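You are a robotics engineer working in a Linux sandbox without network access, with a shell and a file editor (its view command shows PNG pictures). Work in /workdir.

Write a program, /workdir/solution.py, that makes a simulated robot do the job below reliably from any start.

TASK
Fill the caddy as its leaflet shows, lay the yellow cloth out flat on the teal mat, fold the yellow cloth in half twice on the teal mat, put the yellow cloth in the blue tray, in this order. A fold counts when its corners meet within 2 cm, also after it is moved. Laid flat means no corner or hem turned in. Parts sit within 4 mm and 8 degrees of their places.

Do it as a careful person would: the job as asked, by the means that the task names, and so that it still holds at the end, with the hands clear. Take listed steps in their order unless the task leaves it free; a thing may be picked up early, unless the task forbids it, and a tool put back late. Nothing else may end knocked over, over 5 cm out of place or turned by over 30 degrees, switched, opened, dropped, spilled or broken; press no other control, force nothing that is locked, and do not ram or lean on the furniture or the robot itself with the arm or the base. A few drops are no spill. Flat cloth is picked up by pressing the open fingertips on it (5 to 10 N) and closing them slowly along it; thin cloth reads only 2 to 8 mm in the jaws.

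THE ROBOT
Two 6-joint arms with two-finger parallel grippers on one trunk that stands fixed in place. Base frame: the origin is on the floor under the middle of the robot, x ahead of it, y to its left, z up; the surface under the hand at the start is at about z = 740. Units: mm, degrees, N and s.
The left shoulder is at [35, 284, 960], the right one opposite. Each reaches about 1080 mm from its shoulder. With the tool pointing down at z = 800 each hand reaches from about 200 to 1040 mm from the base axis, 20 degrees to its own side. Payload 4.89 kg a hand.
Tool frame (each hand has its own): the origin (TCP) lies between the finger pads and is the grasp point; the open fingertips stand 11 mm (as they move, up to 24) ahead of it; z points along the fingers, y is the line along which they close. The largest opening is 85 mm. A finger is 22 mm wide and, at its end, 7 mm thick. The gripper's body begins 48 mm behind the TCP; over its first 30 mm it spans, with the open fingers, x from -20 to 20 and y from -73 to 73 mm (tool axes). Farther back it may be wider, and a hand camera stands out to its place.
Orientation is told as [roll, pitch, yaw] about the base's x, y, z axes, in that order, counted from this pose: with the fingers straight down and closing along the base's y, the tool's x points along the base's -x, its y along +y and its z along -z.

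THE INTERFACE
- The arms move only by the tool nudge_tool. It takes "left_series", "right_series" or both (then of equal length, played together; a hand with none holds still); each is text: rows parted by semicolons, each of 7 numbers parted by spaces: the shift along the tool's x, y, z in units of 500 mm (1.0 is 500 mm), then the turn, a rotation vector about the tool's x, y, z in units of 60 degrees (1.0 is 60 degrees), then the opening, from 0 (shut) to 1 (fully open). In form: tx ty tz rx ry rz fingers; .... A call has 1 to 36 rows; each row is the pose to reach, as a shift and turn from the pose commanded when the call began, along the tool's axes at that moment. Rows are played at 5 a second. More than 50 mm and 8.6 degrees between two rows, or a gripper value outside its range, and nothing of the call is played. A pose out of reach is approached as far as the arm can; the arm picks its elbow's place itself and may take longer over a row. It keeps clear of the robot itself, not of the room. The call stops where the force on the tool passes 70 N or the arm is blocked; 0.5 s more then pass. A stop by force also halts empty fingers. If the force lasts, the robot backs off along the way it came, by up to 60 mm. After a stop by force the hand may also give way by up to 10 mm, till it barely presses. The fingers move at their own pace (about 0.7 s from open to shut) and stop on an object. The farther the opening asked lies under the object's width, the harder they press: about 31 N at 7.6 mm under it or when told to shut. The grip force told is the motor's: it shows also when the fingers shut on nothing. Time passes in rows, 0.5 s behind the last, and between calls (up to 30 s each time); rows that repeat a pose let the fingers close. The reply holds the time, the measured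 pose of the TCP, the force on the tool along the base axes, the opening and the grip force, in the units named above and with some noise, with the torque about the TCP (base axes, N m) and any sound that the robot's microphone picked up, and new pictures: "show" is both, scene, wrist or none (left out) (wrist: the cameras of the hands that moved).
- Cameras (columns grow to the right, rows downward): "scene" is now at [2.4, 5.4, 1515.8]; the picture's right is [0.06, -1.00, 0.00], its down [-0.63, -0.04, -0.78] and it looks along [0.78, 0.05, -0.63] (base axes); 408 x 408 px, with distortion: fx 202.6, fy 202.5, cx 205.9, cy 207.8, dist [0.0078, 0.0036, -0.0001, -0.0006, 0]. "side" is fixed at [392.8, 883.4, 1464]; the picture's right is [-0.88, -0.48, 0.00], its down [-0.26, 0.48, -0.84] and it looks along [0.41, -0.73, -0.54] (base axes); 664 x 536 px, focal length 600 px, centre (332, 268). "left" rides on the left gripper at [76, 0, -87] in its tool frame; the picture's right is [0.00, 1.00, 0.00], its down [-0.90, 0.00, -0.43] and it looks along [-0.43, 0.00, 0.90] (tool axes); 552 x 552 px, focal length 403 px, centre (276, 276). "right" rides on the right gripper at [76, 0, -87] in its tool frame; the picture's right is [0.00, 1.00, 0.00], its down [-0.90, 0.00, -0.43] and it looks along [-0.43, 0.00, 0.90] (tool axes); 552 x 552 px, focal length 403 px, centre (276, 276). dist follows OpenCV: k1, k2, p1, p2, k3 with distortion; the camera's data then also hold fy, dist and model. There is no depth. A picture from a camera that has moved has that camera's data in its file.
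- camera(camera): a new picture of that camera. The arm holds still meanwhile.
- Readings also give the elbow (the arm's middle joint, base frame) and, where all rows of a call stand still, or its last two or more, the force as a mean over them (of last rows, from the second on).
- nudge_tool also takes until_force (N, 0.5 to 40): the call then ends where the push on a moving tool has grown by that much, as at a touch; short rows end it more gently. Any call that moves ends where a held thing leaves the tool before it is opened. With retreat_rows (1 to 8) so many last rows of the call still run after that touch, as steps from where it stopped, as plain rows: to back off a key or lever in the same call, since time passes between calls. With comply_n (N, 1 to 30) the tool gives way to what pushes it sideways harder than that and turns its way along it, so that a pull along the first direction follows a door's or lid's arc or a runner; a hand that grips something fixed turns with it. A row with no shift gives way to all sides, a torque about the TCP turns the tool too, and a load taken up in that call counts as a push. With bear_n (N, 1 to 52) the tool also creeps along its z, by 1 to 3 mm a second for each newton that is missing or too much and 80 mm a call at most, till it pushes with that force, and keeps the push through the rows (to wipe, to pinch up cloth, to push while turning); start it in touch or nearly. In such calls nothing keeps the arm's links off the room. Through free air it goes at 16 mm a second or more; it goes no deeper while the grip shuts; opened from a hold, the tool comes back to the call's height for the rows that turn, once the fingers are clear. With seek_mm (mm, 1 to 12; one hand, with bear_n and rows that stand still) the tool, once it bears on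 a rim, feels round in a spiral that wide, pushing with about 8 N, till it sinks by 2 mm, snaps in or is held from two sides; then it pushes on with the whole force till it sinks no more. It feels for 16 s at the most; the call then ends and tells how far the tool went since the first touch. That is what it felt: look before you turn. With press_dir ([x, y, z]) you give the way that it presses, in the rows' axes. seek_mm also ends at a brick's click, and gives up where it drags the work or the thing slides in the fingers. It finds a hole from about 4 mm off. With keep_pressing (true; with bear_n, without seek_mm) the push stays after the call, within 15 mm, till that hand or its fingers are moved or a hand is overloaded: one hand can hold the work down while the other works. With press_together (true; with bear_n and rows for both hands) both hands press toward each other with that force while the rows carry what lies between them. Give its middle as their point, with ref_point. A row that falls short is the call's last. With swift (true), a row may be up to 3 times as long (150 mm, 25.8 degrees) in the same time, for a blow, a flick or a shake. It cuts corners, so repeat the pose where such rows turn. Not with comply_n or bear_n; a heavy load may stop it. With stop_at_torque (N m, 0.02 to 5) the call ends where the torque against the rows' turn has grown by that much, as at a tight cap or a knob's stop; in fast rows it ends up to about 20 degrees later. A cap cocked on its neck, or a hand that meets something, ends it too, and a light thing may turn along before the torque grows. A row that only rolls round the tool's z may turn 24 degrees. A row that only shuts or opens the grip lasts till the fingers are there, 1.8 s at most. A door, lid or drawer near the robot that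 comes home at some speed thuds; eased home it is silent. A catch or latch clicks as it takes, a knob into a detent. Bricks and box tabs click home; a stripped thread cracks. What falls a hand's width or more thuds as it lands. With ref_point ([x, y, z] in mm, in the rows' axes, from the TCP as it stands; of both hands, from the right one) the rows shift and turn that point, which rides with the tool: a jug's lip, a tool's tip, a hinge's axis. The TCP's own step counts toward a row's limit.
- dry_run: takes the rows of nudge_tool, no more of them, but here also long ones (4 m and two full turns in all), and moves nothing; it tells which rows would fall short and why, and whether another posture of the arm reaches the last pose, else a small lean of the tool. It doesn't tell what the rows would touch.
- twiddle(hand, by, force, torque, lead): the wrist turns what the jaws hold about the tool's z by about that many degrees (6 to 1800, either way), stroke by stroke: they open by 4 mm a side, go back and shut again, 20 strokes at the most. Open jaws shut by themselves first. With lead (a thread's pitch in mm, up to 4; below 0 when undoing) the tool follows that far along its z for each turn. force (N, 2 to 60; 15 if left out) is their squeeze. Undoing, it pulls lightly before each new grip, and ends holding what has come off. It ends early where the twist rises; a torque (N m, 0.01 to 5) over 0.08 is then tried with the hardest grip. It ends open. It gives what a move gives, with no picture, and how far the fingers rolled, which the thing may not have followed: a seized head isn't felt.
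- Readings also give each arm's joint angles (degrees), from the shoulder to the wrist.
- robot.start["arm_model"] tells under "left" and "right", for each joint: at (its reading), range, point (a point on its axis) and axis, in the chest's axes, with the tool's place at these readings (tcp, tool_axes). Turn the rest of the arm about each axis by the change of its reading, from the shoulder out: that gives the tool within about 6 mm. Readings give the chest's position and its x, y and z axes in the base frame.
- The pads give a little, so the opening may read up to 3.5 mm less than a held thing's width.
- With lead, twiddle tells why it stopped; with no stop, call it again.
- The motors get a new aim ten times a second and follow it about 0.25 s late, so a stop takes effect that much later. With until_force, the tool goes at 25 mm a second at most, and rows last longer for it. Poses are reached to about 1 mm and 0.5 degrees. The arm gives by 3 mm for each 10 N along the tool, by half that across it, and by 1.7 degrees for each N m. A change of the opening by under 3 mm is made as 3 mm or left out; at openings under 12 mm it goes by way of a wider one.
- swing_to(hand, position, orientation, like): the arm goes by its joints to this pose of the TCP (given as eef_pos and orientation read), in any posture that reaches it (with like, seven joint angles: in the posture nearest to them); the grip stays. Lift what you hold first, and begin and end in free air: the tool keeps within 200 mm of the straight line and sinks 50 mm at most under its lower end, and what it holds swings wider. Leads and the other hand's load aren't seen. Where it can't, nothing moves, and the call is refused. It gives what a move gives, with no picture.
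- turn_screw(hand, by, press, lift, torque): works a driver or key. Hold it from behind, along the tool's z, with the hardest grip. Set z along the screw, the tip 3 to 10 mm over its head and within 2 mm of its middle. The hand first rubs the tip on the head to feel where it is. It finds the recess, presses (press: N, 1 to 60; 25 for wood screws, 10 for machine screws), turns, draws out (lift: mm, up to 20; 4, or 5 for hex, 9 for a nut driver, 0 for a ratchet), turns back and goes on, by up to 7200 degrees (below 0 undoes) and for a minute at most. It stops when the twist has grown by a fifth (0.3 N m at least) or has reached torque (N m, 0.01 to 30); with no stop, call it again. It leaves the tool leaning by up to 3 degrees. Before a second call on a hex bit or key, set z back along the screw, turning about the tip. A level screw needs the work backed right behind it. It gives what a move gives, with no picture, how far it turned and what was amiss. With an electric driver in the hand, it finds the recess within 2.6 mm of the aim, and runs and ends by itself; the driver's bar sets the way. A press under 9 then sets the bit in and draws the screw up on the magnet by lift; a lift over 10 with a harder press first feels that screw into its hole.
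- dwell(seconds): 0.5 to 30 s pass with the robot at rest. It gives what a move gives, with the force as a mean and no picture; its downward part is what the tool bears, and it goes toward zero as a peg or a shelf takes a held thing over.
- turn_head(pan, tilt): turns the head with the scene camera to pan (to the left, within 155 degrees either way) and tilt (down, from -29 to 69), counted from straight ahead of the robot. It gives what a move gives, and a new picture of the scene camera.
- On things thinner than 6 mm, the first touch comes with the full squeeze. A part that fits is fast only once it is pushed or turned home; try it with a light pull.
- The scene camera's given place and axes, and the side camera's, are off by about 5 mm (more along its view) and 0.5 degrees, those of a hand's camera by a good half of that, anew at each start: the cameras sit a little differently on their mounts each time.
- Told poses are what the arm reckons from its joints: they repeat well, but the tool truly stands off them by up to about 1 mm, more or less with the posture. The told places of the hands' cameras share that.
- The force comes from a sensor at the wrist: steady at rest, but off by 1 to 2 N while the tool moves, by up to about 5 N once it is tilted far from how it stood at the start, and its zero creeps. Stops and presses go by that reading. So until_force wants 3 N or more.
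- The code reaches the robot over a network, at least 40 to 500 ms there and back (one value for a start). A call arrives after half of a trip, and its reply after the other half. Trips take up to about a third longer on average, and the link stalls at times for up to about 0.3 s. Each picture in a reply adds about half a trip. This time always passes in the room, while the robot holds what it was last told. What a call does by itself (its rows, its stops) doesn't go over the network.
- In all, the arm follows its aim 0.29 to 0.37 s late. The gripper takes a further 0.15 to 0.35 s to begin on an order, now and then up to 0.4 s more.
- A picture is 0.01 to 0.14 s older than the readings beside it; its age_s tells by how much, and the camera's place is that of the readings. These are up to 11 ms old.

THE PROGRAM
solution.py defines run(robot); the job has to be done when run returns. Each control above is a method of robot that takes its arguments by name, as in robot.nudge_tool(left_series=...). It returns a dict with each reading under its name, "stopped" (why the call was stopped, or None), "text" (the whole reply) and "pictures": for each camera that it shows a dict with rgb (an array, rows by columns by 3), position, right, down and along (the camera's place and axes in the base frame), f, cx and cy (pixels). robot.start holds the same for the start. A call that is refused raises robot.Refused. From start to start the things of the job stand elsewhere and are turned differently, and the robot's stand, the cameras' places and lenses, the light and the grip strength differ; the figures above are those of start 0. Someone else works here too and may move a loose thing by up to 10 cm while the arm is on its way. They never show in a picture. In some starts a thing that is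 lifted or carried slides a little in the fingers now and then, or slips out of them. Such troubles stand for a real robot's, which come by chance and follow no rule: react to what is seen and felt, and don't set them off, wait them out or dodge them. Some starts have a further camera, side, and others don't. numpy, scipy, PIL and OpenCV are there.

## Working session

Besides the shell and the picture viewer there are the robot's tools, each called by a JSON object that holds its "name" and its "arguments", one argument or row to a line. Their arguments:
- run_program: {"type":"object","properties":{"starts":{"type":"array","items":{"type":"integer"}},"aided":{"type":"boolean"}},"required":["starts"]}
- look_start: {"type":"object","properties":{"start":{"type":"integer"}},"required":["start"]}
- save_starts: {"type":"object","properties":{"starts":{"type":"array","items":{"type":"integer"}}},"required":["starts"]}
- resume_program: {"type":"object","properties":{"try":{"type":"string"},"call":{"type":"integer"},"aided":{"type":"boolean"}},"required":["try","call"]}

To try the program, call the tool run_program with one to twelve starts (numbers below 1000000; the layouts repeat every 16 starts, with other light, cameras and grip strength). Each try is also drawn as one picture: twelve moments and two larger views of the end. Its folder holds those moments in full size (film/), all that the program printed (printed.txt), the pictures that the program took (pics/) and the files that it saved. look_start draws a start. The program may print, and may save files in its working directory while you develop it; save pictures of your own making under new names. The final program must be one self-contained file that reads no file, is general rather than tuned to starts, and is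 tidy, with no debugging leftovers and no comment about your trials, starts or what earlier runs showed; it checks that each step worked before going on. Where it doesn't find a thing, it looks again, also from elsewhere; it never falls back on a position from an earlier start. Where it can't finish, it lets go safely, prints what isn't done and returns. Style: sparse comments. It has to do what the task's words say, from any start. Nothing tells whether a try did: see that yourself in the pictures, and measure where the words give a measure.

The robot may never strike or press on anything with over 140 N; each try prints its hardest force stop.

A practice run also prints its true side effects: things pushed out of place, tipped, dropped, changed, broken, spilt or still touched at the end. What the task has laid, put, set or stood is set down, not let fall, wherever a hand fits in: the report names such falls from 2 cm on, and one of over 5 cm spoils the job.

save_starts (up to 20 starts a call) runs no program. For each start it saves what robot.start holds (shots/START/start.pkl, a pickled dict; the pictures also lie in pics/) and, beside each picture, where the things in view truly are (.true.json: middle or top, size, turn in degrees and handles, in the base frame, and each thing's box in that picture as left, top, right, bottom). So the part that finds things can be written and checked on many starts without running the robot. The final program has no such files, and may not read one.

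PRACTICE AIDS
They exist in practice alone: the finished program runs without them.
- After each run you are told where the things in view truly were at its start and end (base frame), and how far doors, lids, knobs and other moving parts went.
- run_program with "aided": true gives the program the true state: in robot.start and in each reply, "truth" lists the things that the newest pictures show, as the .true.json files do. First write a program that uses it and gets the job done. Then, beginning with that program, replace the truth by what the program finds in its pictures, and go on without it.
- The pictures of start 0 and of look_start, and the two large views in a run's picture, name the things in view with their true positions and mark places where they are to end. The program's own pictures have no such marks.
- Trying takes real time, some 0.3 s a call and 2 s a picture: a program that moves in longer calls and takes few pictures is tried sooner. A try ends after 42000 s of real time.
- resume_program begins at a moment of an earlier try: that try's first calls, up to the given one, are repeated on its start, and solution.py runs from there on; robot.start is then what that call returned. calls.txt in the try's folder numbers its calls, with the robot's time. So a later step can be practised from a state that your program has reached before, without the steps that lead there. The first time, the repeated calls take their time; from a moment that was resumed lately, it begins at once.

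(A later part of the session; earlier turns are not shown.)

```bash
cd /workdir && ls && wc -l src/*.py && cp -r src dev/old/src_067 && cat src/e_caddy.py
```

```text
__pycache__
dev
log.txt
out
pics
runs
shots
solution.py
src
start0
   141 src/a_base.py
   419 src/b_view.py
   131 src/c_rig.py
   222 src/d_bench.py
   547 src/e_caddy.py
   110 src/f_outline.py
   205 src/g_fingers.py
   446 src/h_cloth.py
    19 src/i_run.py
  2240 total

# ---------------------------------------------------------------- filling the caddy

class Clasp(NamedTuple):
    """How a part is held."""
    width: float
    squeeze: float
    height: float  # of the held point on the part
    ahead: float  # how far ahead of the TCP that point lies
    along: float = 0.0  # how far it lies from the mould's middle
    lean: float = 0.0  # the tool's lean and bank are counted from the part's own upright
    bank: float = 0.0
    play: float = 19.0

    @property
    def opening(self):
        return self.width + self.play


class Part:
    """A part of the set: how it looks, how it is held and where it belongs in the caddy."""

    # the usual clasp, height, radius
    SIZES = {"mould": (Clasp(46.0, 5.0, 11.5, 17.0), 16.0, 25.0), "pot": (Clasp(41.5, 5.0, 32.0, 7.0), 41.0, 21.0),
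             "cup": (Clasp(55.0, 16.0, 52.0, 7.0), 62.0, 28.0), "rod": (Clasp(9.0, 7.0, 92.0, 10.0), 110.0, 5.0)}
    LEANS = (0, 9, -9, 17, -17, 25, -25, 33, -33, 43, 39, 47, -43, -39, -47)

    def __init__(self, kind, colour):
        self.kind, self.colour, self.name = kind, colour, f"{colour} {kind}"
        self.clasp, self.height, self.radius = self.SIZES[kind]
        self.lift = 58 if kind == "rod" else 26
        self.likeness = {"white cup": 0.55, "pink cup": 0.72}.get(self.name, 0.7)
        self.where, self.seated, self.stray = None, False, False
        if kind == "mould":
            self.shape, self.seat, self.rim = MOULD, at(MOULD_SEAT, CADDY_FLOOR), 6.0
            self.foot = oblong(102, 47, 0, 24)
        else:
            x, y, _, _, top = RINGS[kind]
            self.shape = None if kind == "rod" else {"pot": pot_shape, "cup": cup_shape}[kind](colour)
            self.seat, self.rim = np.array([SIDES[colour] * x, y, CADDY_FLOOR]), min(top - CADDY_FLOOR, 30)
            self.foot, self.round = circle(self.radius, 0, 14), Round(kind, colour)

    def body(self):
        """Upright cylinders (x, y, top, radius) that cover the part where it is."""
        if self.kind == "mould":
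            tops = placed([(x, 0, self.height) for x in (-28, 0, 28)], self.where)
        else:
            slant = norm(tilt_of(self.where)[:2, 2])
            inset = slant * self.radius / 2
            heights = np.linspace(self.height - inset, inset, 1 + int(slant * self.height / 8))
            tops = placed(np.outer(heights, UP), self.where) + slant * self.radius * UP
        return np.c_[tops, np.full(len(tops), self.radius)]

    def way_round(self, view, where):
        return by_wells(view, where)[1] if self.kind == "mould" else where

    def top_clasps(self, steep):
        """Ways to hold the part so that it can be stood upright. The steep ones take it up from its side, too."""
        return [self.clasp._replace(lean=lean, play=play) for play in ((19, 10) if self.stray else (19,))
                for lean in self.LEANS if abs(lean) < 35 or steep]

    def other_clasps(self):
        """Ways to hold it that only serve to lay it somewhere else: off its middle, round its waist, or by its ends."""
        usual, middle = self.clasp._replace(play=10), self.height / 2
        if self.kind == "mould":
            return [usual._replace(along=along, ahead=usual.ahead + more, lean=lean, play=8) for more in (0, 3)
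                    for lean in self.LEANS[:9] for along in sorted(range(-42, 43, 6), key=abs)]
        shares = (0.5, 0.3, 0.7, 0.1, 0.9)
        widths = [2 * (self.round.foot + share * (self.round.top - self.round.foot)) for share in shares]
        waists = [usual._replace(width=width, height=share * self.height, lean=way * (90 + lean))
                  for share, width in zip(shares, widths) for lean in self.LEANS for way in (1, -1)]
        ends = [usual._replace(width=self.height, squeeze=6, height=middle, bank=bank) for bank in (90, -90)]
        return [clasp._replace(ahead=usual.ahead + more) for more in (0, 9) for clasp in waists + ends * (self.kind != "rod")]

    def grasp(self, where, yaw, clasp):
        axes = axes_of(pose_of((0, 0, 0), yaw, clasp.lean, clasp.bank))
        if self.kind == "mould":
            held = where[:3] + at(clasp.along * toward(where[3]), clasp.height + 11 * abs(axes[2, 0]))
            return backed(pose_of(held, yaw, clasp.lean), clasp.ahead)
        tilt = tilt_of(where)
        grasp = backed(pose_with(where[:3] + clasp.height * tilt[:, 2], tilt @ axes), clasp.ahead)
        # The fingertips go no lower than the part does.
        underside = where[2] + min(0.0, self.height * tilt[2, 2]) - self.round.foot * norm(tilt[:2, 2])
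        tips = grasp[2] + (gripper_blocks(clasp.width)[0] @ (tilt @ axes)[2]).min()
        return shifted(grasp, max(0.0, underside + 0.5 - tips) * UP)

    def laid(self, spot, way):
        """Where the part is when it lies on this spot, a round one with its top pointing this way."""
        if self.kind == "mould":
            return stand(spot, spot[2], 2 * way)
        axis = unit(at(self.height * toward(way), self.round.top - self.round.foot))
        return pointing(spot[:3] + at(-self.height / 2 * toward(way), self.round.foot), axis)


class Hold:
    """How a part sits in a hand."""

    def __init__(self, rig, hand, part, where, clasp):
        self.rig, self.hand, self.part, self.clasp = rig, hand, part, clasp
        self.usual = clasp in part.top_clasps(True)
        self.take(where)
        self.foot[1] = -clasp.height * self.axes[1, 2]

    def take(self, where):
        pose = self.rig.pose(self.hand)
        self.foot = (where[:3] - pose[:3]) @ axes_of(pose)
        self.axes = axes_of(pose).T @ tilt_of(where) @ spin(where[3])

    def where(self):
        pose = self.rig.pose(self.hand)
        axes = axes_of(pose) @ self.axes
        where = pointing(pose[:3] + axes_of(pose) @ self.foot, axes[:, 2])
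        return np.r_[where[:3], heading(axes[:, 0] @ tilt_of(where)), where[4:]]

    def pose_for(self, goal, yaw):
        """The tool pose that has the part at the goal."""
        axes = tilt_of(goal) @ spin(goal[3] if self.part.kind == "mould" else yaw) @ self.axes.T
        return pose_with(goal[:3] - axes @ self.foot, axes)

    def reaches(self, goal, yaw):
        pose = self.pose_for(goal, yaw)
        return self.rig.arms[self.hand].reaches(pose, shifted(pose, (self.part.rim + 24) * UP), spare=4.5)

    def load(self):
        """Points of the part in tool axes, with room for it to slide down."""
        heights = (-10, min(self.part.height, 30)) if self.usual else np.linspace(0, self.part.height, 5)
        return np.vstack([self.part.foot + z * UP for z in heights]) @ self.axes.T + self.foot

    def lost(self):
        return self.rig.reply[self.hand + "_gripper_force"] < 0.8

    def measure(self, view, touched=False):
        """Finds where the part has slid to in the fingers. After a touch it has stood on the rim or in the seat."""
        part, expected, yaw = self.part, self.where(), self.rig.pose(self.hand)[3]
        shape = held_shape(part.kind, self.rig.gap(self.hand))
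        ahead, aside = (np.r_[toward(yaw + a), 0, 0, 0, 0] for a in (0, 90))
        swing = np.roll(aside, 4) - np.radians(self.clasp.height) * ahead
        sway = np.roll(ahead, 4) + np.radians(self.clasp.height) * aside
        twist = [YAW] * (part.kind == "mould")
        enough = 0.6 if twist else 0.85
        where = shape.fit([view], expected, [X, Y] + twist, (7, 4, 2))
        best = (shape.support(view, where)[0] * (norm(where[:2] - expected[:2]) < 2), where)
        free = [(0.1 if touched else 8) * Z, (5 if twist else 1) * ahead, 0.7 * aside,
                (2 if touched else 0.7) * swing, 2 * sway]
        starts = itertools.product((0, part.rim) if touched else (0, 6, 12, 18), (0, 4, -4, 9, -9), (0, 4, -4))
        for drop, a, b in sorted(starts, key=lambda s: min(s[0], 18) / 3 + abs(s[1]) + abs(s[2])):
            if best[0] < enough:
                where = shape.fit([view], expected - drop * Z + a * swing + b * sway, free + twist, (12, 7, 4, 2), firm=2.0)
                best = max(best, (shape.support(view, where)[0] - 0.01 * (abs(a) + abs(b)), where), key=lambda pair: pair[0])
        note("hold", round(best[0], 2), np.r_[own_axes(best[1], expected), (best[1] - expected)[2:]])
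        if best[0] > enough - 0.15:
            self.take(best[1])


class Filler:
    """Puts the parts into the caddy in the leaflet's order."""

    def __init__(self, bench):
        self.bench, self.rig = bench, bench.rig

    def run(self, views):
        bench = self.bench
        bench.park("right")
        for part in bench.parts:
            if part.kind != "rod":
                part.where = self.spot(part, views, bench.mat[:2], 300)
        self.find_block()
        for part in bench.parts:
            if part.where is None:
                self.find(part)
        for part in bench.parts:
            for _ in range(12):
                if part.where is None:
                    self.find(part)
                if not part.seated:
                    self.bring(part)
            if not part.seated:
                raise Trouble(f"the {part.name} is not in its place")

    def seat_of(self, part):
        caddy = self.bench.caddy
        where = placed(part.seat, caddy)
        return stand(where, where[2], caddy[3])

    # -- seeing the parts

    def open_ground(self, part, ground):
        """Which of these points a loose part can be at."""
        free = (np.abs(own_axes(ground, self.bench.caddy)) > (120, 90)).any(-1)
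        free |= np.linalg.norm(ground - part.where[:2], axis=-1) < 20 if part.where is not None else False
        return free & (np.abs(own_axes(ground, self.bench.mat)[..., 0]) < MAT_SIDE / 2 + 45)

    def spot(self, part, views, xy, span):
        """Where the pictures show this loose part, or None."""
        bench, allowed = self.bench, functools.partial(self.open_ground, part)
        for view in views:
            where = bench.spot(part.shape, view, xy, span, part.likeness, 0.55, allowed, bench.ground(xy))
            if where is not None:
                where = stand(where, bench.ground(where), where[3])
                return part.way_round(view, part.shape.fit([view], where, reaches=(5, 3, 2)))
        return None

    def spot_stray(self, part, xy):
        """Where pictures from three sides show this round part, in whatever attitude, or None."""
        bench, shape = self.bench, part.round
        solids = [] if part.kind == "rod" else [c for c in bench.columns(part) if c[2] > bench.table + 25]

        def allowed(middles):
            inside = [(np.linalg.norm(middles[..., :2] - c[:2], axis=-1) < c[3]) & (middles[..., 2] < c[2]) for c in solids]
            ahead, above = own_axes(middles, bench.mat)[..., 0], middles[..., 2] - bench.table
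            return (ahead > bench.edge) & (ahead < LEAFLET) & (above > shape.foot - 3) & ~np.any(inside, 0)

        for span, distance, rolls, least in ((190, 330, (0, 110, -110), 0.45), (50, 260, (-90, 20, 130), 0.55)):
            hand = bench.onlooker(xy)
            views = [bench.look(hand, xy, distance, roll) for roll in rolls]
            for view in views:
                # The leaflet has pictures of the parts.
                view.hide_beyond(*(bench.on_mat(LEAFLET - 3, y) for y in (0, 100)))
            pose, score = shape.locate(views, at(xy, bench.table), span, allowed)
            note("stray", part.name, span, xy, round(score, 2), pose[:3], (100 * pose[3:]).round())
            if score < least:
                return None
            xy = pose[:2]
        axis = UP if abs(pose[5]) > 0.997 else pose[3:] * np.sign(pose[5])
        ends = pose[:3] + np.outer((-0.5, 0.5), np.sign(pose[5]) * part.height * axis)
        for end, radius in zip(ends, (shape.foot, shape.top)):
            resting = bench.ground(end) + radius * norm(axis[:2])
            end[2] = resting if abs(end[2] - resting) < 3 else end[2]
        if part.kind == "rod" and (abs(axis[2]) > 0.25 or part.where is None):
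            ends = sorted(ends, key=lambda end: end[2])
        elif part.kind == "rod":
            # Its ends look alike; most likely its foot is the one that is nearer to where the foot was.
            ends = sorted(ends, key=lambda end: norm(end - part.where[:3]))
        return pointing(ends[0], ends[1] - ends[0])

    def spot_on_caddy(self, part):
        """Where the mould has come down on the caddy, perhaps aslant on a ring, or None."""
        bench, shape = self.bench, part.shape
        bench.park("right")
        views = [bench.look("left", part.where[:2], 270, roll) for roll in (0, -100)]
        best = (0.6, None)
        for rise in (CADDY_FLOOR, 18, 24, 44):
            for where, score in shape.candidates(views, at(part.where, bench.table + rise), 110, count=2):
                if score > part.likeness:
                    where = shape.fit(views, where, shape.free + [Z, TILT_X, TILT_Y], (12, 7, 4, 2), firm=0.3)
                    best = max(best, (min(shape.support(view, where)[0] for view in views), where), key=lambda pair: pair[0])
        note("astray", best)
        return part.way_round(views[0], best[1]) if best[1] is not None and best[1][2] > bench.table + CADDY_FLOOR / 2 else None

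    def spot_rods(self, view, xy, span):
        """Finds the block and which rod stands in which of its holes."""
        bench = self.bench
        block = bench.spot(BLOCK, view, xy, span, 0.7)
        if block is None:
            return None
        bench.block = block
        holes = [stand(placed([x, 0, 0], block), bench.table + 5) for x in (-28, 28)]
        waiting = [part for part in bench.parts if part.kind == "rod" and not part.seated]
        for part in waiting:
            shares = [view.shows("pink" if part.colour == "pink" else "pale", placed(np.outer(range(33, 52, 2), UP), hole))
                      for hole in holes]
            k = int(np.argmax([share for share, _ in shares]))
            part.where = holes[k] if shares[k][0] > 0.6 else None
        return block

    def find_block(self):
        bench = self.bench
        first = bench.on_mat(-150, 310)[:2] if bench.block is None else bench.block[:2]
        bench.search("rod block", lambda view, xy: self.spot_rods(view, xy, 200), first)

    def find(self, part):
        """Looks for a loose part, which may have fallen over."""
        bench, last, where = self.bench, part.where, None
        if part.kind == "rod":
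            self.find_block()
            where, part.where = part.where, last
        elif part.kind == "mould" and last is not None and (np.abs(own_axes(last, bench.caddy)) < (170, 140)).all():
            where = self.spot_on_caddy(part)

        def finder(view, xy):
            plain = part.kind == "mould" or last is None and part.kind != "rod"
            standing = self.spot(part, [view], xy, 220) if plain else None
            part.stray = standing is None and part.kind != "mould"
            return self.spot_stray(part, xy) if part.stray else standing

        part.stray = part.kind == "mould"
        first = part.body().mean(0) if last is not None else bench.block if part.kind == "rod" else bench.mat
        part.where = bench.search(part.name, finder, first[:2]) if where is None else where
        note("found", part.name, part.stray, part.where)

    def refresh(self, view, xy):
        """Takes note of loose parts that this picture shows somewhere else."""
        for part in self.bench.loose():
            if part.stray or norm(part.where[:2] - xy) > 220:
                continue
            where = part.shape.fit([view], part.where, reaches=(7, 4, 2))
            stays, seen = part.shape.support(view, where)
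            if stays > 0.85 and seen > 0.45:
                part.where = part.way_round(view, where)
            else:
                where = self.spot(part, [view], part.where[:2], 115)
                if where is not None and (norm(where[:2] - part.where[:2]) < 12
                                          or part.shape.support(view, where)[0] > max(0.7, stays + 0.1)):
                    part.where = where

    # -- planning

    def holds(self, hand, part, where, clasp):
        """The yaws about its axis from which this hand can hold the part there, with a cost for each."""
        arm, found = self.rig.arms[hand], {}
        rise, gap = (part.lift + 14, clasp.opening) if where is part.where else (part.rim + 24, clasp.width + 12)
        for yaw in (0, 180) if part.kind == "mould" or 70 < norm(where[4:]) < 110 and not clasp.bank else range(0, 360, 10):
            pose = part.grasp(where, where[3] + yaw, clasp)
            # Leaning further would bring the wrist too near the table.
            if norm(pose[4:]) < 51 and abs(pose[5]) < 28 and arm.reaches(pose, shifted(pose, rise * UP), backed(pose, 60)):
                room = self.bench.clearance([pose, backed(pose, 25), backed(pose, 55)], gap, part).min()
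                if room > 3:
                    spare, roll = arm.solve(pose)
                    found[yaw] = abs(roll) / 60 + max(0, 16 - room) / 3 + max(0, 25 - spare) / 10 + norm(pose[4:]) / 16
                    if part.kind == "rod" and where is not part.where and not where[4:].any():
                        # From this side the rod's foot is seen against the bare plate.
                        found[yaw] += max(0, abs(wrap(yaw - 270)) - 30) / 15 + 8 * (clasp.lean < -35)
        return found

    def plan(self, hand, part, goals, clasps):
        """How this hand can take the part to one of the goals: the goal, the clasp and both yaws."""
        best = (np.inf, None)
        for k, clasp in enumerate(clasps):
            order = k / len(clasps)
            picks = self.holds(hand, part, part.where, clasp)
            for goal in goals if picks and order + min(picks.values()) < best[0] else ():
                puts = self.holds(hand, part, goal, clasp)
                for a, b in itertools.product(picks, puts):
                    cost = order + picks[a] + puts[b]
                    if cost < best[0] and (a == b or part.kind != "mould"):
                        best = (cost, (goal, clasp, part.where[3] + a, goal[3] + b))
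        return best[1]

    def moves(self, part):
        """What can be done for a part, best first: the part to move, the hand, the goals, the clasps, and if to its seat."""
        for hand in HANDS:
            yield part, hand, [self.seat_of(part)], part.top_clasps(part.stray and part.kind == "rod"), True
        crowd = [p for p in self.bench.loose() if p is not part and norm(p.where[:2] - part.where[:2]) < 130]
        for moved in [part] + sorted(crowd, key=lambda p: norm(p.where[:2] - part.where[:2])):
            spots = self.halfway(moved)
            for hand in HANDS[::-1] if moved.kind != "rod" else ():
                yield moved, hand, spots, moved.top_clasps(moved.stray and moved.kind != "mould"), False
            for hand, way in itertools.product(HANDS, (180, 135, 225)) if moved.stray else ():
                yield moved, hand, [moved.laid(spot, way) for spot in spots[::2]], moved.other_clasps(), False

    def halfway(self, part):
        """Free spots on the mat, nearest to the left arm first, to set a part down at."""
        bench = self.bench
        columns = bench.columns(part)
        spots = [bench.on_mat(x, y, MAT_HEIGHT) for x in range(-130, 131, 20) for y in range(-130, 131, 20)]
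        room = [min(45, (np.linalg.norm(columns[:, :2] - s[:2], axis=1) - columns[:, 3]).min() - part.foot[:, 0].max())
                for s in spots]
        base = self.rig.arms["left"].base[:2]
        order = sorted(range(len(spots)), key=lambda k: max(norm(spots[k][:2] - base), 820) - 4 * room[k])
        return [stand(spots[k], spots[k][2], yaw) for k in order[:6] for yaw in ((0, 90) if part.kind == "mould" else (0,))]

    # -- handling

    def bring(self, part):
        """One try at taking the part to its seat or nearer to it, or else at moving a part that crowds it."""
        for moved, hand, goals, clasps, to_seat in self.moves(part):
            plan = self.plan(hand, moved, goals, clasps)
            if plan:
                break
        else:
            raise Trouble(f"the {part.name} is out of reach")
        goal, clasp, pick_yaw, put_yaw = plan
        note("bring", moved.name, hand, to_seat, tuple(clasp), round(pick_yaw), round(put_yaw), moved.where.round(1))
        self.bench.park(other(hand))
        pick_yaw = self.approach(hand, moved, pick_yaw, clasp)
        hold = None if pick_yaw is None else self.seize(hand, moved, pick_yaw, clasp)
        if hold is not None:
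            self.put(hold, goal, put_yaw, to_seat)

    def approach(self, hand, part, yaw, clasp):
        """Brings the hand near the part and has a last look. Returns the yaw to take it from, or None to plan anew."""
        bench, rig = self.bench, self.rig
        was = part.where
        bench.travel(hand, backed(part.grasp(was, yaw, clasp), 60), clasp.opening if part.stray else WIDE, settle=2)
        if part.stray:
            return yaw
        view = rig.view(hand)
        if part.kind == "rod":
            seen = self.spot_rods(view, bench.block[:2], 115) is not None and part.where is not None
        else:
            self.refresh(view, was[:2])
            seen = part.where is not was
        if not seen:
            part.where = was
            self.find(part)
            return None
        if part.kind == "mould":
            yaw += wrap(part.where[3] - was[3])
        note("seen", (part.where - was)[:4].round(1))
        stayed = norm(part.where[:2] - was[:2]) < 12 and abs(wrap(yaw - rig.pose(hand)[3])) < 15
        return yaw if stayed and bench.clearance([part.grasp(part.where, yaw, clasp)], clasp.opening, part)[0] > 1 else None

    def seize(self, hand, part, yaw, clasp):
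        """Closes on the part and lifts it clear; returns the hold, or None if the fingers met something on the way."""
        bench, rig, grasp = self.bench, self.rig, part.grasp(part.where, yaw, clasp)
        rig.go(hand, backed(grasp, 45), gap=clasp.opening, settle=2)
        if rig.go(hand, grasp, step=5, settle=1, until_force=6) and norm(rig.pose(hand)[:3] - grasp[:3]) > 3:
            note("stopped", rig.reply["stopped"])
            rig.go(hand, backed(grasp, 60))
            self.find(part)
            return None
        for _ in range(3):
            if not rig.grip({hand: clasp.width - clasp.squeeze}, rows=3):
                break
        note("gripped", rig.gap(hand), rig.reply[hand + "_gripper_force"], rig.reply["stopped"])
        where = np.r_[part.where[:3], yaw, part.where[4:]]
        if part.kind == "mould":
            # The jaws level it across, but not lengthwise.
            across = left_of(toward(yaw))
            where = np.r_[part.where[:4], (part.where[4:] @ across) * across]
        hold = bench.holds[hand] = Hold(rig, hand, part, where, clasp)
        lifted = at_height(rig.pose(hand), max(grasp[2] + part.lift, bench.ground(grasp) + clasp.height + 20))
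        for _ in range(8 if part.stray else 0):
            if bench.clearance([lifted], clasp.width, part, hold.load())[0] < 8:
                lifted = shifted(lifted, 10 * UP)
        rig.go(hand, rig.arms[hand].within(lifted, 4), step=10)
        note("lifted", rig.gap(hand), rig.reply[hand + "_gripper_force"], rig.reply["stopped"])
        return hold

    def let_go(self):
        """Sets a held part down on whatever is under it."""
        rig = self.rig
        while self.bench.holds:
            hand, hold = self.bench.holds.popitem()
            rig.go(hand, shifted(rig.pose(hand), (self.bench.table - hold.where()[2]) * UP), step=5, until_force=4)
            rig.grip({hand: hold.clasp.opening}, rows=1)
            rig.go(hand, backed(rig.pose(hand), 70), step=15)

    def carry(self, hold, goal):
        """Takes the hand to the goal; tells whether the part is still in it."""
        for _ in range(4):
            if hold.lost() or not self.bench.travel(hold.hand, goal, step=24, settle=2):
                break
            note("stopped", self.rig.reply["stopped"])
        return not hold.lost()

    def put(self, hold, goal, yaw, to_seat):
        """Carries the held part to the goal and sets it down there, or on the mat if it will not go in."""
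        bench, rig, hand, part = self.bench, self.rig, hold.hand, hold.part
        touches, sought = 0, False
        for attempt in range(10):
            if to_seat and attempt >= (9 if part.kind == "rod" else 5):
                goal, yaw, to_seat = self.replan(hold)
            elif hold.usual and not hold.reaches(goal, yaw):
                goal, yaw, to_seat = self.replan(hold, goal if to_seat else None)
            rim = part.rim if to_seat else 0.0
            aside = at(toward(yaw) * 12 * (to_seat and part.kind == "rod"), rim + 24)
            if not self.carry(hold, shifted(hold.pose_for(goal, yaw), aside)):
                break
            view = rig.view(hand)
            note("carried", rig.gap(hand), rig.reply[hand + "_gripper_force"])
            if hold.usual and hold.clasp.lean > -35:
                hold.measure(view, touches > 0)
            if to_seat and not self.caddy_in(view, part, yaw) and not sought:
                note("CADDY MOVED")
                sought = True
                bench.find_caddy([hand])
                self.move_caddy(bench.caddy)
                goal, yaw, to_seat = self.replan(hold, self.seat_of(part))
                continue
            goal = self.seat_of(part) if to_seat else goal
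            down = hold.pose_for(goal, yaw)
            left = self.lower(hold, down, rim)
            if hold.lost() or not to_seat or left < (rim - 10 if touches and part.kind == "rod" else min(6, rim / 2 + 1)):
                break
            hold.take(hold.where() - (left - rim) * Z)
            touches += 1
        del bench.holds[hand]
        lost = hold.lost()
        if lost: note("LOST", hold.where())
        part.where, part.stray = stand(hold.where(), bench.ground(hold.where())) if lost else goal, False
        rig.grip({hand: hold.clasp.width + 12}, rows=1)
        rig.go(hand, *(rig.arms[hand].within(backed(rig.pose(hand), by), 4) for by in (30, 65)), step=15, settle=2)
        if to_seat and not lost:
            self.confirm(rig.view(hand), part)
        if lost or not hold.usual or to_seat and not part.seated:
            self.find(part)

    def replan(self, hold, seat=None):
        """Where the part can be set down as it is held: the goal, the yaw, and whether that is its seat."""
        part = hold.part
        for goal in [seat] * (seat is not None) + (self.halfway(part) if part.kind != "rod" else []):
            yaws = self.holds(hold.hand, part, goal, hold.clasp)
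            yaws = {goal[3] + yaw: cost for yaw, cost in yaws.items()
                    if abs(wrap(hold.pose_for(goal, goal[3] + yaw)[3] - goal[3] - yaw)) < 90
                    and hold.reaches(goal, goal[3] + yaw)}
            if yaws:
                return goal, min(yaws, key=yaws.get), goal is seat
        raise Trouble(f"there is no place to set the {part.name} down")

    def lower(self, hold, down, rim):
        """Lowers the part till it bears; returns how far it stopped short."""
        rig, hand = self.rig, hold.hand
        rod = hold.part.kind == "rod"
        rig.go(hand, shifted(down, (rim + 14) * UP), shifted(down, (rim + 6) * UP), step=10, settle=2)
        rig.go(hand, shifted(down, -14 * UP), step=3, until_force=7 if rod else 3)
        note("down", (rig.pose(hand) - down)[:3].round(1), rig.force(hand))
        if rod and rig.pose(hand)[2] - down[2] > rim - 5 and not hold.lost():
            rig.grip({hand: rig.gaps[hand]}, bear_n=7, seek_mm=3, press_dir=list(-UP @ axes_of(down)))
            note("seek", (rig.pose(hand) - down)[:3].round(1), rig.reply["stopped"])
        return rig.pose(hand)[2] - down[2]

    def confirm(self, view, part):
        """Checks that the part sits in its seat; if not, finds where it is."""
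        self.move_caddy(CADDY.fit([view], self.bench.caddy, reaches=(4, 2), firm=1.0))
        seat = self.seat_of(part)
        if part.kind == "rod":
            share = view.shows("pink" if part.colour == "pink" else "pale", placed(np.outer(range(45, 100, 3), UP), seat))[0]
            part.seated, where = share > 0.8, seat
            note("confirm", round(share, 2))
        else:
            if part.kind == "mould":
                match, where = by_wells(view, seat)
                seen = match > 0.3
            else:
                where = part.shape.fit([view], seat, reaches=(12, 7, 4, 2))
                seen = part.shape.support(view, where)[0] > 0.5
            part.seated = seen and norm(where[:2] - seat[:2]) < 3.2 and abs(wrap(where[3] - seat[3])) < 6
            note("confirm", seen, (where - seat)[:4])
        part.where = seat if part.seated else where

    def caddy_in(self, view, part, yaw):
        """Measures the caddy anew; tells whether the picture shows the part's seat where it should be."""
        caddy = CADDY.fit([view], self.bench.caddy, reaches=(9, 5, 3, 2))
        seat = placed(part.seat, caddy)
        shape, where = (CADDY, caddy) if part.kind == "mould" else (ring_shape(part.kind), stand(seat, seat[2], yaw))
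        note("caddy", (caddy - self.bench.caddy)[:4].round(2), np.round(shape.support(view, where), 2))
        if shape.support(view, where)[0] < 0.55:
            return False
        self.move_caddy(caddy)
        return True

    def move_caddy(self, caddy):
        self.bench.caddy = caddy
        for part in self.bench.parts:
            if part.seated:
                part.where = self.seat_of(part)
```

```bash
cd /workdir && cat src/d_bench.py && cat dev/t_plan.py && cd dev && time python3 t_plan.py 067 1:393 13:365
```

```text
# ---------------------------------------------------------------- the work bench

@functools.lru_cache(maxsize=None)
def hand_balls(gap):
    """Balls (x, y, z, radius) in tool axes that cover the hand and its camera."""
    points = np.vstack([(a + b) / 2 for block in gripper_blocks(gap)[:4]
                        for a, b in itertools.combinations_with_replacement(block, 2)])
    points = np.unique(np.rint(points), axis=0)
    return np.vstack([np.c_[points, np.zeros(len(points))], [0, 0, -95, 45], [0, 0, -160, 48],
                      [*(CAMERA + [5, 0, -15]), 32], [45, 0, -115, 22], [-50, 0, -125, 30]])


def eye_pose(target, distance, yaw, lean, above=6.0):
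    """The tool pose whose camera sees the target at this distance, some degrees above the picture's middle."""
    axes = axes_of(pose_of((0, 0, 0), yaw, lean))
    along = axes @ turn([0, 1, 0], above - CAMERA_TILT) @ UP
    return pose_of(target - distance * along - axes @ CAMERA, yaw, lean)


class Bench:
    """What is known of the table, and how to get about over it."""

    def __init__(self, robot):
        self.rig = Rig(robot)
        self.table = 740.0
        self.mat = self.caddy = self.block = self.tray = self.edge = None
        self.parts = [Part("mould", "purple")] + [Part(kind, colour) for kind in RINGS for colour in ("white", "pink")]
        self.holds = {}

    def on_mat(self, x, y, z=0.0):
        return placed([x, y, z], self.mat)

    def ground(self, xy):
        if self.caddy is not None and (np.abs(own_axes(xy, self.caddy)) < (115, 85)).all():
            return self.table + CADDY_FLOOR
        return self.table + MAT_HEIGHT * (np.abs(own_axes(xy, self.mat)).max() < MAT_SIDE / 2 + 12)

    def loose(self):
        return [part for part in self.parts if part.kind != "rod" and not part.seated and part.where is not None]

    def columns(self, skip=None):
        """What stands in the way, as upright cylinders (x, y, top, radius)."""
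        found = [part.body() for part in self.parts if part.where is not None and part is not skip]
        if self.caddy is not None:
            pieces = np.array([(side * x, y, z, r) for x, y, _, r, z in RINGS.values() for side in (-1, 1)]
                              + [(x, MOULD_SEAT[1], CADDY_FLOOR + 4, 29) for x in (-28, 0, 28)]
                              + [(*point, 36) for point in sheet_of(170, 110, CADDY_FLOOR - 3, 4)])
            found.append(np.c_[placed(pieces[:, :3], self.caddy), pieces[:, 3]])
        if self.block is not None:
            found.append(np.c_[placed(sheet_of(80, 30, 35, 6), self.block), np.full(36, 14)])
        if self.tray is not None:
            found.append(np.c_[placed(rectangle(212, 212, TRAY_RIM, 14), self.tray), np.full(56, 8)])
        return np.vstack(found + [[0, 0, 0, 0]])

    def clearance(self, poses, gap, skip=None, load=None):
        """The least room, at each pose, between the hand with its load and what stands on the table."""
        balls = hand_balls(round(gap))
        if load is not None:
            balls = np.vstack([balls, np.c_[load, np.zeros(len(load))]])
        columns, room = self.columns(skip), []
        for pose in poses:
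            points = balls[:, :3] @ axes_of(pose).T + pose[:3]
            near = columns[(np.linalg.norm(columns[:, :2] - pose[:2], axis=1) < 260) | (columns[:, 3] == 0)]
            beside = np.linalg.norm(points[:, None, :2] - near[:, :2], axis=2) - near[:, 3]
            free = np.maximum(beside, points[:, None, 2] - near[:, 2]).min(1)
            if self.mat is not None:
                # The leaflet leans back behind the mat.
                ahead, aside = (own_axes(points, self.mat) - (LEAFLET, -110)).T
                free = np.minimum(free, np.maximum(0.87 * (0.58 * (points[:, 2] - self.table) - ahead), -aside))
            free = np.minimum(free, np.where(balls[:, 3] > 0, points[:, 2] - self.table, np.inf))
            room.append((free - balls[:, 3]).min())
        return np.array(room)

    def route(self, hand, goal, gap, skip=None, load=None):
        """The lowest of a few simple ways to the goal that stays in reach and clear of things."""
        arm = self.rig.arms[hand]
        start, goal = self.rig.pose(hand), arm.unwound(goal)
        need = min(14.0, self.clearance([start, goal], gap, skip, load).min() - 2)
        spare = min(4.0, arm.solve(start)[0] - 1)
        across = at(unit(spin(90)[:2, :2] @ (goal - start)[:2]), 0)
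        lowest = min(start[2], goal[2])
        # A loose part may have been moved into the way since it was seen, so a load passes above its height.
        for part in self.loose() if load is not None and norm((goal - start)[:2]) > 40 else ():
            if part is not skip:
                lowest = max(lowest, part.body()[:, 2].max() - 3 - (load @ axes_of(goal)[2]).min())
        heights = np.arange(lowest, max(lowest + 200, self.table + 300), 20)
        detours = ((0, 0), (60, 0), (0, 70), (0, -70), (130, 0), (220, 0))
        for room, z, (inward, aside) in itertools.product((need, need - 10), heights, detours):
            ends = [at_height(p, max(p[2], z)) for p in (start, goal)]
            ends = [p if arm.reaches(p, spare=spare) else arm.within(p, 8) for p in ends]
            vias = [shifted(arm.drawn_in(ends[0] + share * (ends[1] - ends[0]), inward), aside * across)
                    for share in (0.25, 0.75) if inward or aside]
            path = [start, ends[0], *vias, ends[1], goal]
            path = [b for a, b in zip(path, path[1:]) if norm(b - a) > 1e-6] or [goal]
            steps = [p for a, b in zip([start] + path, path) for p in np.linspace(a, b, int(norm(b - a) / 12) + 2)]
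            if arm.reaches(*steps, spare=spare) and all(self.clearance([p], gap, skip, load)[0] >= room for p in steps):
                return path
        raise Trouble(f"no free way for the {hand} hand")

    def travel(self, hand, goal, gap=None, **options):
        """Takes a hand to the goal. One that holds a part keeps its grip."""
        hold = self.holds.get(hand)
        gap = self.rig.gaps[hand] if gap is None or hold else gap
        path = self.route(hand, goal, max(gap, self.rig.gap(hand)), hold and hold.part, hold and hold.load())
        return self.rig.go(hand, *path, gap=gap, **options)

    def park(self, hand):
        """Takes a hand out of the other's way and out of the pictures."""
        arm = self.rig.arms[hand]
        side = np.sign(arm.base[1])
        y = side * np.clip(side * self.mat[1] + 420, 380, 620)
        goal = pose_of((540, y, self.table + 280), arm.bearing((540, y)))
        if norm(self.rig.pose(hand)[:3] - goal[:3]) > 30:
            self.travel(hand, goal, WIDE)

    def look(self, hand, xy, distance=330.0, roll=0.0, lean=0.0):
        """A picture of a place on the table, from as nearly this side and distance as the arm allows."""
        arm = self.rig.arms[hand]
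        target, yaw = at(xy, self.table + 15), arm.bearing(xy) + roll
        tilts = [lean + more * np.sign(np.cos(np.radians(roll))) for more in (0, 7, 14, 21)]
        poses = [eye_pose(target, distance, yaw, tilt) for tilt in tilts]
        poses = [at_height(pose, max(pose[2], self.table + 150 + 90 * (hand in self.holds))) for pose in poses]
        pose = next((p for p in poses if arm.reaches(p, spare=15)), poses[-1])
        self.travel(hand, arm.within(pose, 15), WIDE, settle=2)
        return self.rig.view(hand)

    def spot(self, shape, view, xy, span, least, supported=0.55, allowed=None, z=None):
        """Where the picture shows this shape within span of xy, or None."""
        best = (0.0, None)
        for where, score in shape.candidates([view], at(xy, self.table if z is None else z), span, allowed):
            if score >= least:
                where = shape.fit([view], where, reaches=(12, 7, 4, 2))
                support, seen = shape.support(view, where)
                if support > supported and seen > 0.45 and score * support * seen > best[0]:
                    best = (score * support * seen, where)
        return best[1]

    def onlooker(self, xy, hands=HANDS):
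        """The hand to look at this place with. The other one gets out of its way."""
        hand = max(hands, key=lambda h: 250 * (h == "left") - norm(xy - self.rig.arms[h].base[:2]))
        self.park(other(hand))
        return hand

    def search(self, name, finder, first, hands=HANDS):
        """Looks here and there over the table till the finder has its thing."""
        places = [(x, y) for y in (0, 220, 420, -220, -420, 620) for x in (-90, 90)]
        places = [self.on_mat(x, y)[:2] for x, y in places]
        for k, xy in enumerate([first, first] + sorted(places, key=lambda p: norm(p - first))):
            found = finder(self.look(self.onlooker(xy, hands), xy, 340, roll=(0, 70, -40)[min(k, 2)]), xy)
            if found is not None:
                return found
        raise Trouble(f"the {name} is nowhere to be seen")

    def find_mat(self):
        rig = self.rig
        views = [rig.view(name, picture) for name, picture in rig.robot.start["pictures"].items() if name != "side"]
        for pan in (0, 30, -30, None):
            where, score = next(MAT.candidates(views, np.array([800.0, 0.0, self.table]), 600))
            if score > 0.5:
                self.mat = stand(where, self.table, wrap(where[3], 90))
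                return
            if pan is not None:
                views = [rig.view("scene", rig.robot.turn_head(pan=pan, tilt=42)["pictures"]["scene"])]
        raise Trouble("the teal mat is nowhere to be seen")

    def find_caddy(self, hands=HANDS):
        first = self.on_mat(50, 380)[:2] if self.caddy is None else self.caddy[:2]
        self.caddy = self.search("caddy", lambda view, xy: self.spot(CADDY, view, xy, 200, 0.5, 0.4), first, hands)

    def find_tray(self):
        first = self.on_mat(-90, -335)[:2] if self.tray is None else self.tray[:2]
        self.tray = self.search("blue tray", lambda view, xy: self.spot(TRAY, view, xy, 200, 0.6), first, ["right"])

    def find_edge(self, views):
        """How far the table's near edge lies from the mat's middle."""
        steps = -MAT_SIDE / 2 - np.arange(6.0, 200.0)
        grid = np.stack(np.meshgrid(steps, np.arange(-180.0, 180.0, 6.0), [0.0]), -1)[:, :, 0]
        found = []
        for view in views:
            pixels = view.project(placed(grid, self.mat))
            pale, seen = view.sample(view.colour("white"), pixels) > 0.5, view.sample(view.clear, pixels) > 0.9
            for row, shown in zip(pale, seen):
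                k = np.argmin(row)
                from_above = own_axes(view.place, self.mat)[0] > steps[k] + 5
                if k > 5 and from_above and shown[:k + 8].all() and not row[k:k + 8].any():
                    found.append(steps[k] + 0.5)
        return float(np.median(found)) if len(found) >= 10 else None

    def survey(self):
        """Finds the fixtures and measures how the hands' cameras sit."""
        rig = self.rig
        self.find_mat()
        for _ in range(3):
            self.find_caddy()
            views = [self.look("left", self.caddy[:2], *how)
                     for how in ((225, 0, 0), (250, -75, -10), (270, -150, -20), (260, 110, -15))]
            mount, caddy = CADDY.calibrate(views, self.caddy, 1.0)
            if min(CADDY.support(view, caddy)[0] for view in views) > 0.8:
                break
        else:
            raise Trouble("the pictures of the caddy do not agree")
        rig.mounts["left"], self.caddy, self.table = mount, caddy, caddy[2]
        self.park("left")
        self.mat[2] = self.table
        views = [self.look("right", self.on_mat(x, y)[:2], *how)
                 for x, y, *how in ((-20, -20, 400, 0, 0), (-110, -110, 230, -100, -15),
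                                    (-20, -40, 380, 150, -20), (-100, -110, 240, 60, -15))]
        self.mat = MAT.fit(views[:1], self.mat, reaches=(30, 14, 7, 3))
        rig.mounts["right"], mat = MAT.calibrate(views, self.mat, 0.1)
        self.mat = stand(mat, self.table, mat[3])
        self.edge = self.find_edge(views)
        if self.edge is None:
            first = self.on_mat(-MAT_SIDE / 2, 0)[:2]
            self.edge = self.search("table's edge", lambda view, _: self.find_edge([view]), first)
        self.find_tray()
        return views


def other(hand):
    return HANDS[1 - HANDS.index(hand)]

from t_lie import *
def bench(lay,k):
    class Rb: start=pickle.load(open(f'/workdir/shots/{lay}/start.pkl','rb'))
    b=Bench(Rb); T=truth(lay); f=Filler(b); y0=T['teal mat']['top'][1]
    b.mat=stand((820,y0),740); b.tray=stand((730,y0-335),740); b.edge=-240.
    b.caddy=stand(T["pouring caddy"]["centre"],740,T["pouring caddy"]["yaw"]); b.block=stand(T["rod block"]["centre"],740,T["rod block"]["yaw"])
    for i,p in enumerate(b.parts):
        t=next(t for n,t in T.items() if (n.startswith(p.colour) or p.kind=='mould') and p.kind in n and 'block' not in n)
        p.where,p.seated=(f.seat_of(p),True) if i<k else (stand(t['centre'],745 if p.kind=='rod' else 742,t['yaw']*(p.kind=='mould')),False)
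    return f,b,b.parts[k]
def plan(f,p):
    t=time.time()
    for moved,hand,goals,cl,to_seat in f.moves(p):
        pl=f.plan(hand,moved,goals,cl)
        if pl: return moved.name,hand,to_seat,tuple(np.round(pl[1]).tolist()),moved.grasp(moved.where,pl[2],pl[1]),round(time.time()-t,1)
    return None,round(time.time()-t,1)
if __name__=='__main__':
  if len(sys.argv)>1:
    for a in sys.argv[2:]:
        s,n=map(int,a.split(':')); run=f'{sys.argv[1]}_start{s}'
        l=next(l for l in open(f'/workdir/runs/{run}/log.txt') if l.startswith(f'[{n} ') and 'found' in l); w=l.split('found ')[1].split()
        k=['purple mould','white pot','pink pot','white cup','pink cup','white rod','pink rod'].index(' '.join(w[:2]))
        f,b,p=bench(s%16,k); b0=setup(run)[0].bench; b.caddy,b.mat,b.table=b0.caddy,b0.mat,b0.table; f.move_caddy(b.caddy)
        p.where=np.array([float(x) for x in re.findall(r'-?[\d.]+',l.split('[')[2])]); p.stray=True
        print(a,p.where,plan(f,p))
  else:
    for lay in range(16):
        print(lay,end=' ')
        for k in range(7):
            f,b,p=bench(lay,k); r=plan(f,p); print('NONE' if r[0] is None else f"{r[1][0]}{'S' if r[2] else 'm'}{r[3][5]:.0f}{'!'*(r[0]!=p.name)}",end=' ')
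        print()
1:393 [888.4 420.2 756.7  31.2 -46.6  77. ] (None, 1.3)
13:365 [ 929.2  469.   757.2 -111.4   83.8  -32.9] (None, 1.3)
real	0m3.671s
user	0m3.632s
sys	0m0.127s
```

```bash
cd /workdir && ls runs | tail -8 && ls runs/067_start1 && sed -n 1,141p src/a_base.py
```

```text
066_start2
066_start5
067_start1
067_start10
067_start11
067_start13
067_start2
067_start5
calls.txt
film
film.png
log.txt
pics
printed.txt
solution.py
truth.jsonl
"""Fills the pouring caddy, then spreads the yellow cloth, folds it twice and lays it in the tray."""
import contextlib
import copy
import functools
import itertools
from typing import NamedTuple

import cv2
import numpy as np
from scipy import ndimage
from scipy.optimize import least_squares
from scipy.spatial.transform import Rotation

UP = np.array([0.0, 0.0, 1.0])
TOOL_DOWN = np.diag([-1.0, 1.0, -1.0])
HANDS = ("left", "right")


class Trouble(Exception):
    """A step that cannot be finished."""


class Setback(Exception):
    """A step on the cloth that went wrong and can be begun again."""


# ---------------------------------------------------------------- geometry

def norm(v):
    return float(np.linalg.norm(v))


def unit(v):
    return np.asarray(v, float) / max(norm(v), 1e-9)


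def wrap(angle, period=360.0):
    return (angle + period / 2) % period - period / 2


def heading(v):
    return float(np.degrees(np.arctan2(v[1], v[0])))


def toward(angle):
    return np.array([np.cos(np.radians(angle)), np.sin(np.radians(angle))])


def left_of(v):
    return np.array([-v[1], v[0]])


def at(xy, z):
    return np.array([xy[0], xy[1], z], float)


def turn(axis, angle):
    return Rotation.from_rotvec(unit(axis) * np.radians(angle)).as_matrix()


def spin(angle):
    c, s = toward(angle)
    return np.array([[c, -s, 0.0], [s, c, 0.0], [0.0, 0.0, 1.0]])


def pose_of(position, yaw=0.0, lean=0.0, bank=0.0):
    """A tool pose. A positive lean points the fingers along yaw, away from the hand's camera."""
    return np.array([*position, yaw, lean, bank], float)


def axes_of(pose):
    return Rotation.from_euler("xyz", [pose[5], -pose[4], pose[3]], degrees=True).as_matrix() @ TOOL_DOWN


def pose_with(position, axes):
    ahead, aside, up = (axes @ TOOL_DOWN).T
    return pose_of(position, heading(ahead), heading([norm(ahead[:2]), ahead[2]]), heading([up[2], aside[2]]))


def shifted(pose, shift):
    return np.r_[pose[:3] + np.asarray(shift, float), pose[3:]]


def backed(pose, by):
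    return shifted(pose, -by * axes_of(pose)[:, 2])


def at_height(pose, z):
    return np.r_[pose[:2], z, pose[3:]]


def stand(xy, z, yaw=0.0):
    """Where a thing is: the middle of its foot, its yaw, and its tilt about the base's x and y."""
    return np.array([xy[0], xy[1], z, yaw, 0.0, 0.0], float)


def tilt_of(where):
    return Rotation.from_rotvec([where[4], where[5], 0.0], degrees=True).as_matrix()


def pointing(foot, axis):
    """Where a round thing is whose axis points this way. Its yaw is the way it leans."""
    tilt = heading([axis[2], norm(axis[:2])])
    return np.r_[foot, heading(axis), tilt * left_of(toward(heading(axis)))]


def placed(points, where):
    return np.asarray(points, float) @ (tilt_of(where) @ spin(where[3])).T + where[:3]


def own_axes(points, where):
    return (np.asarray(points, float)[..., :2] - where[:2]) @ spin(where[3])[:2, :2]


def circle(radius, z, n=36, centre=(0.0, 0.0)):
    a = np.arange(n) * 2 * np.pi / n
    return np.c_[centre[0] + radius * np.cos(a), centre[1] + radius * np.sin(a), np.full(n, float(z))]


def oblong(length, width, z, n=48, power=4.0, centre=(0.0, 0.0)):
    a = (np.arange(n) + 0.5) * 2 * np.pi / n
    c, s = np.cos(a) * length ** 0.7, np.sin(a) * width ** 0.7
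    k = (np.abs(2 * c / length) ** power + np.abs(2 * s / width) ** power) ** (-1 / power)
    return np.c_[centre[0] + c * k, centre[1] + s * k, np.full(n, float(z))]


def rectangle(length, width, z, n=1, margin=0.0):
    corners = np.array([[1, 1], [-1, 1], [-1, -1], [1, -1], [1, 1]]) * [length / 2, width / 2]
    shares = np.linspace(margin, 1 - margin, n, endpoint=margin > 0)[:, None]
    xy = np.vstack([a + shares * (b - a) for a, b in zip(corners, corners[1:])])
    return np.c_[xy, np.full(len(xy), float(z))]


def disc(inner, outer, z):
    return np.vstack([circle(r, z, int(2 * r) + 4) for r in np.linspace(inner, outer, int((outer - inner) / 3) + 2)])


def sheet_of(length, width, z, n=14):
    x, y = np.meshgrid(np.linspace(-0.5, 0.5, n) * length, np.linspace(-0.5, 0.5, n) * width)
    return np.c_[x.ravel(), y.ravel(), np.full(n * n, float(z))]
```

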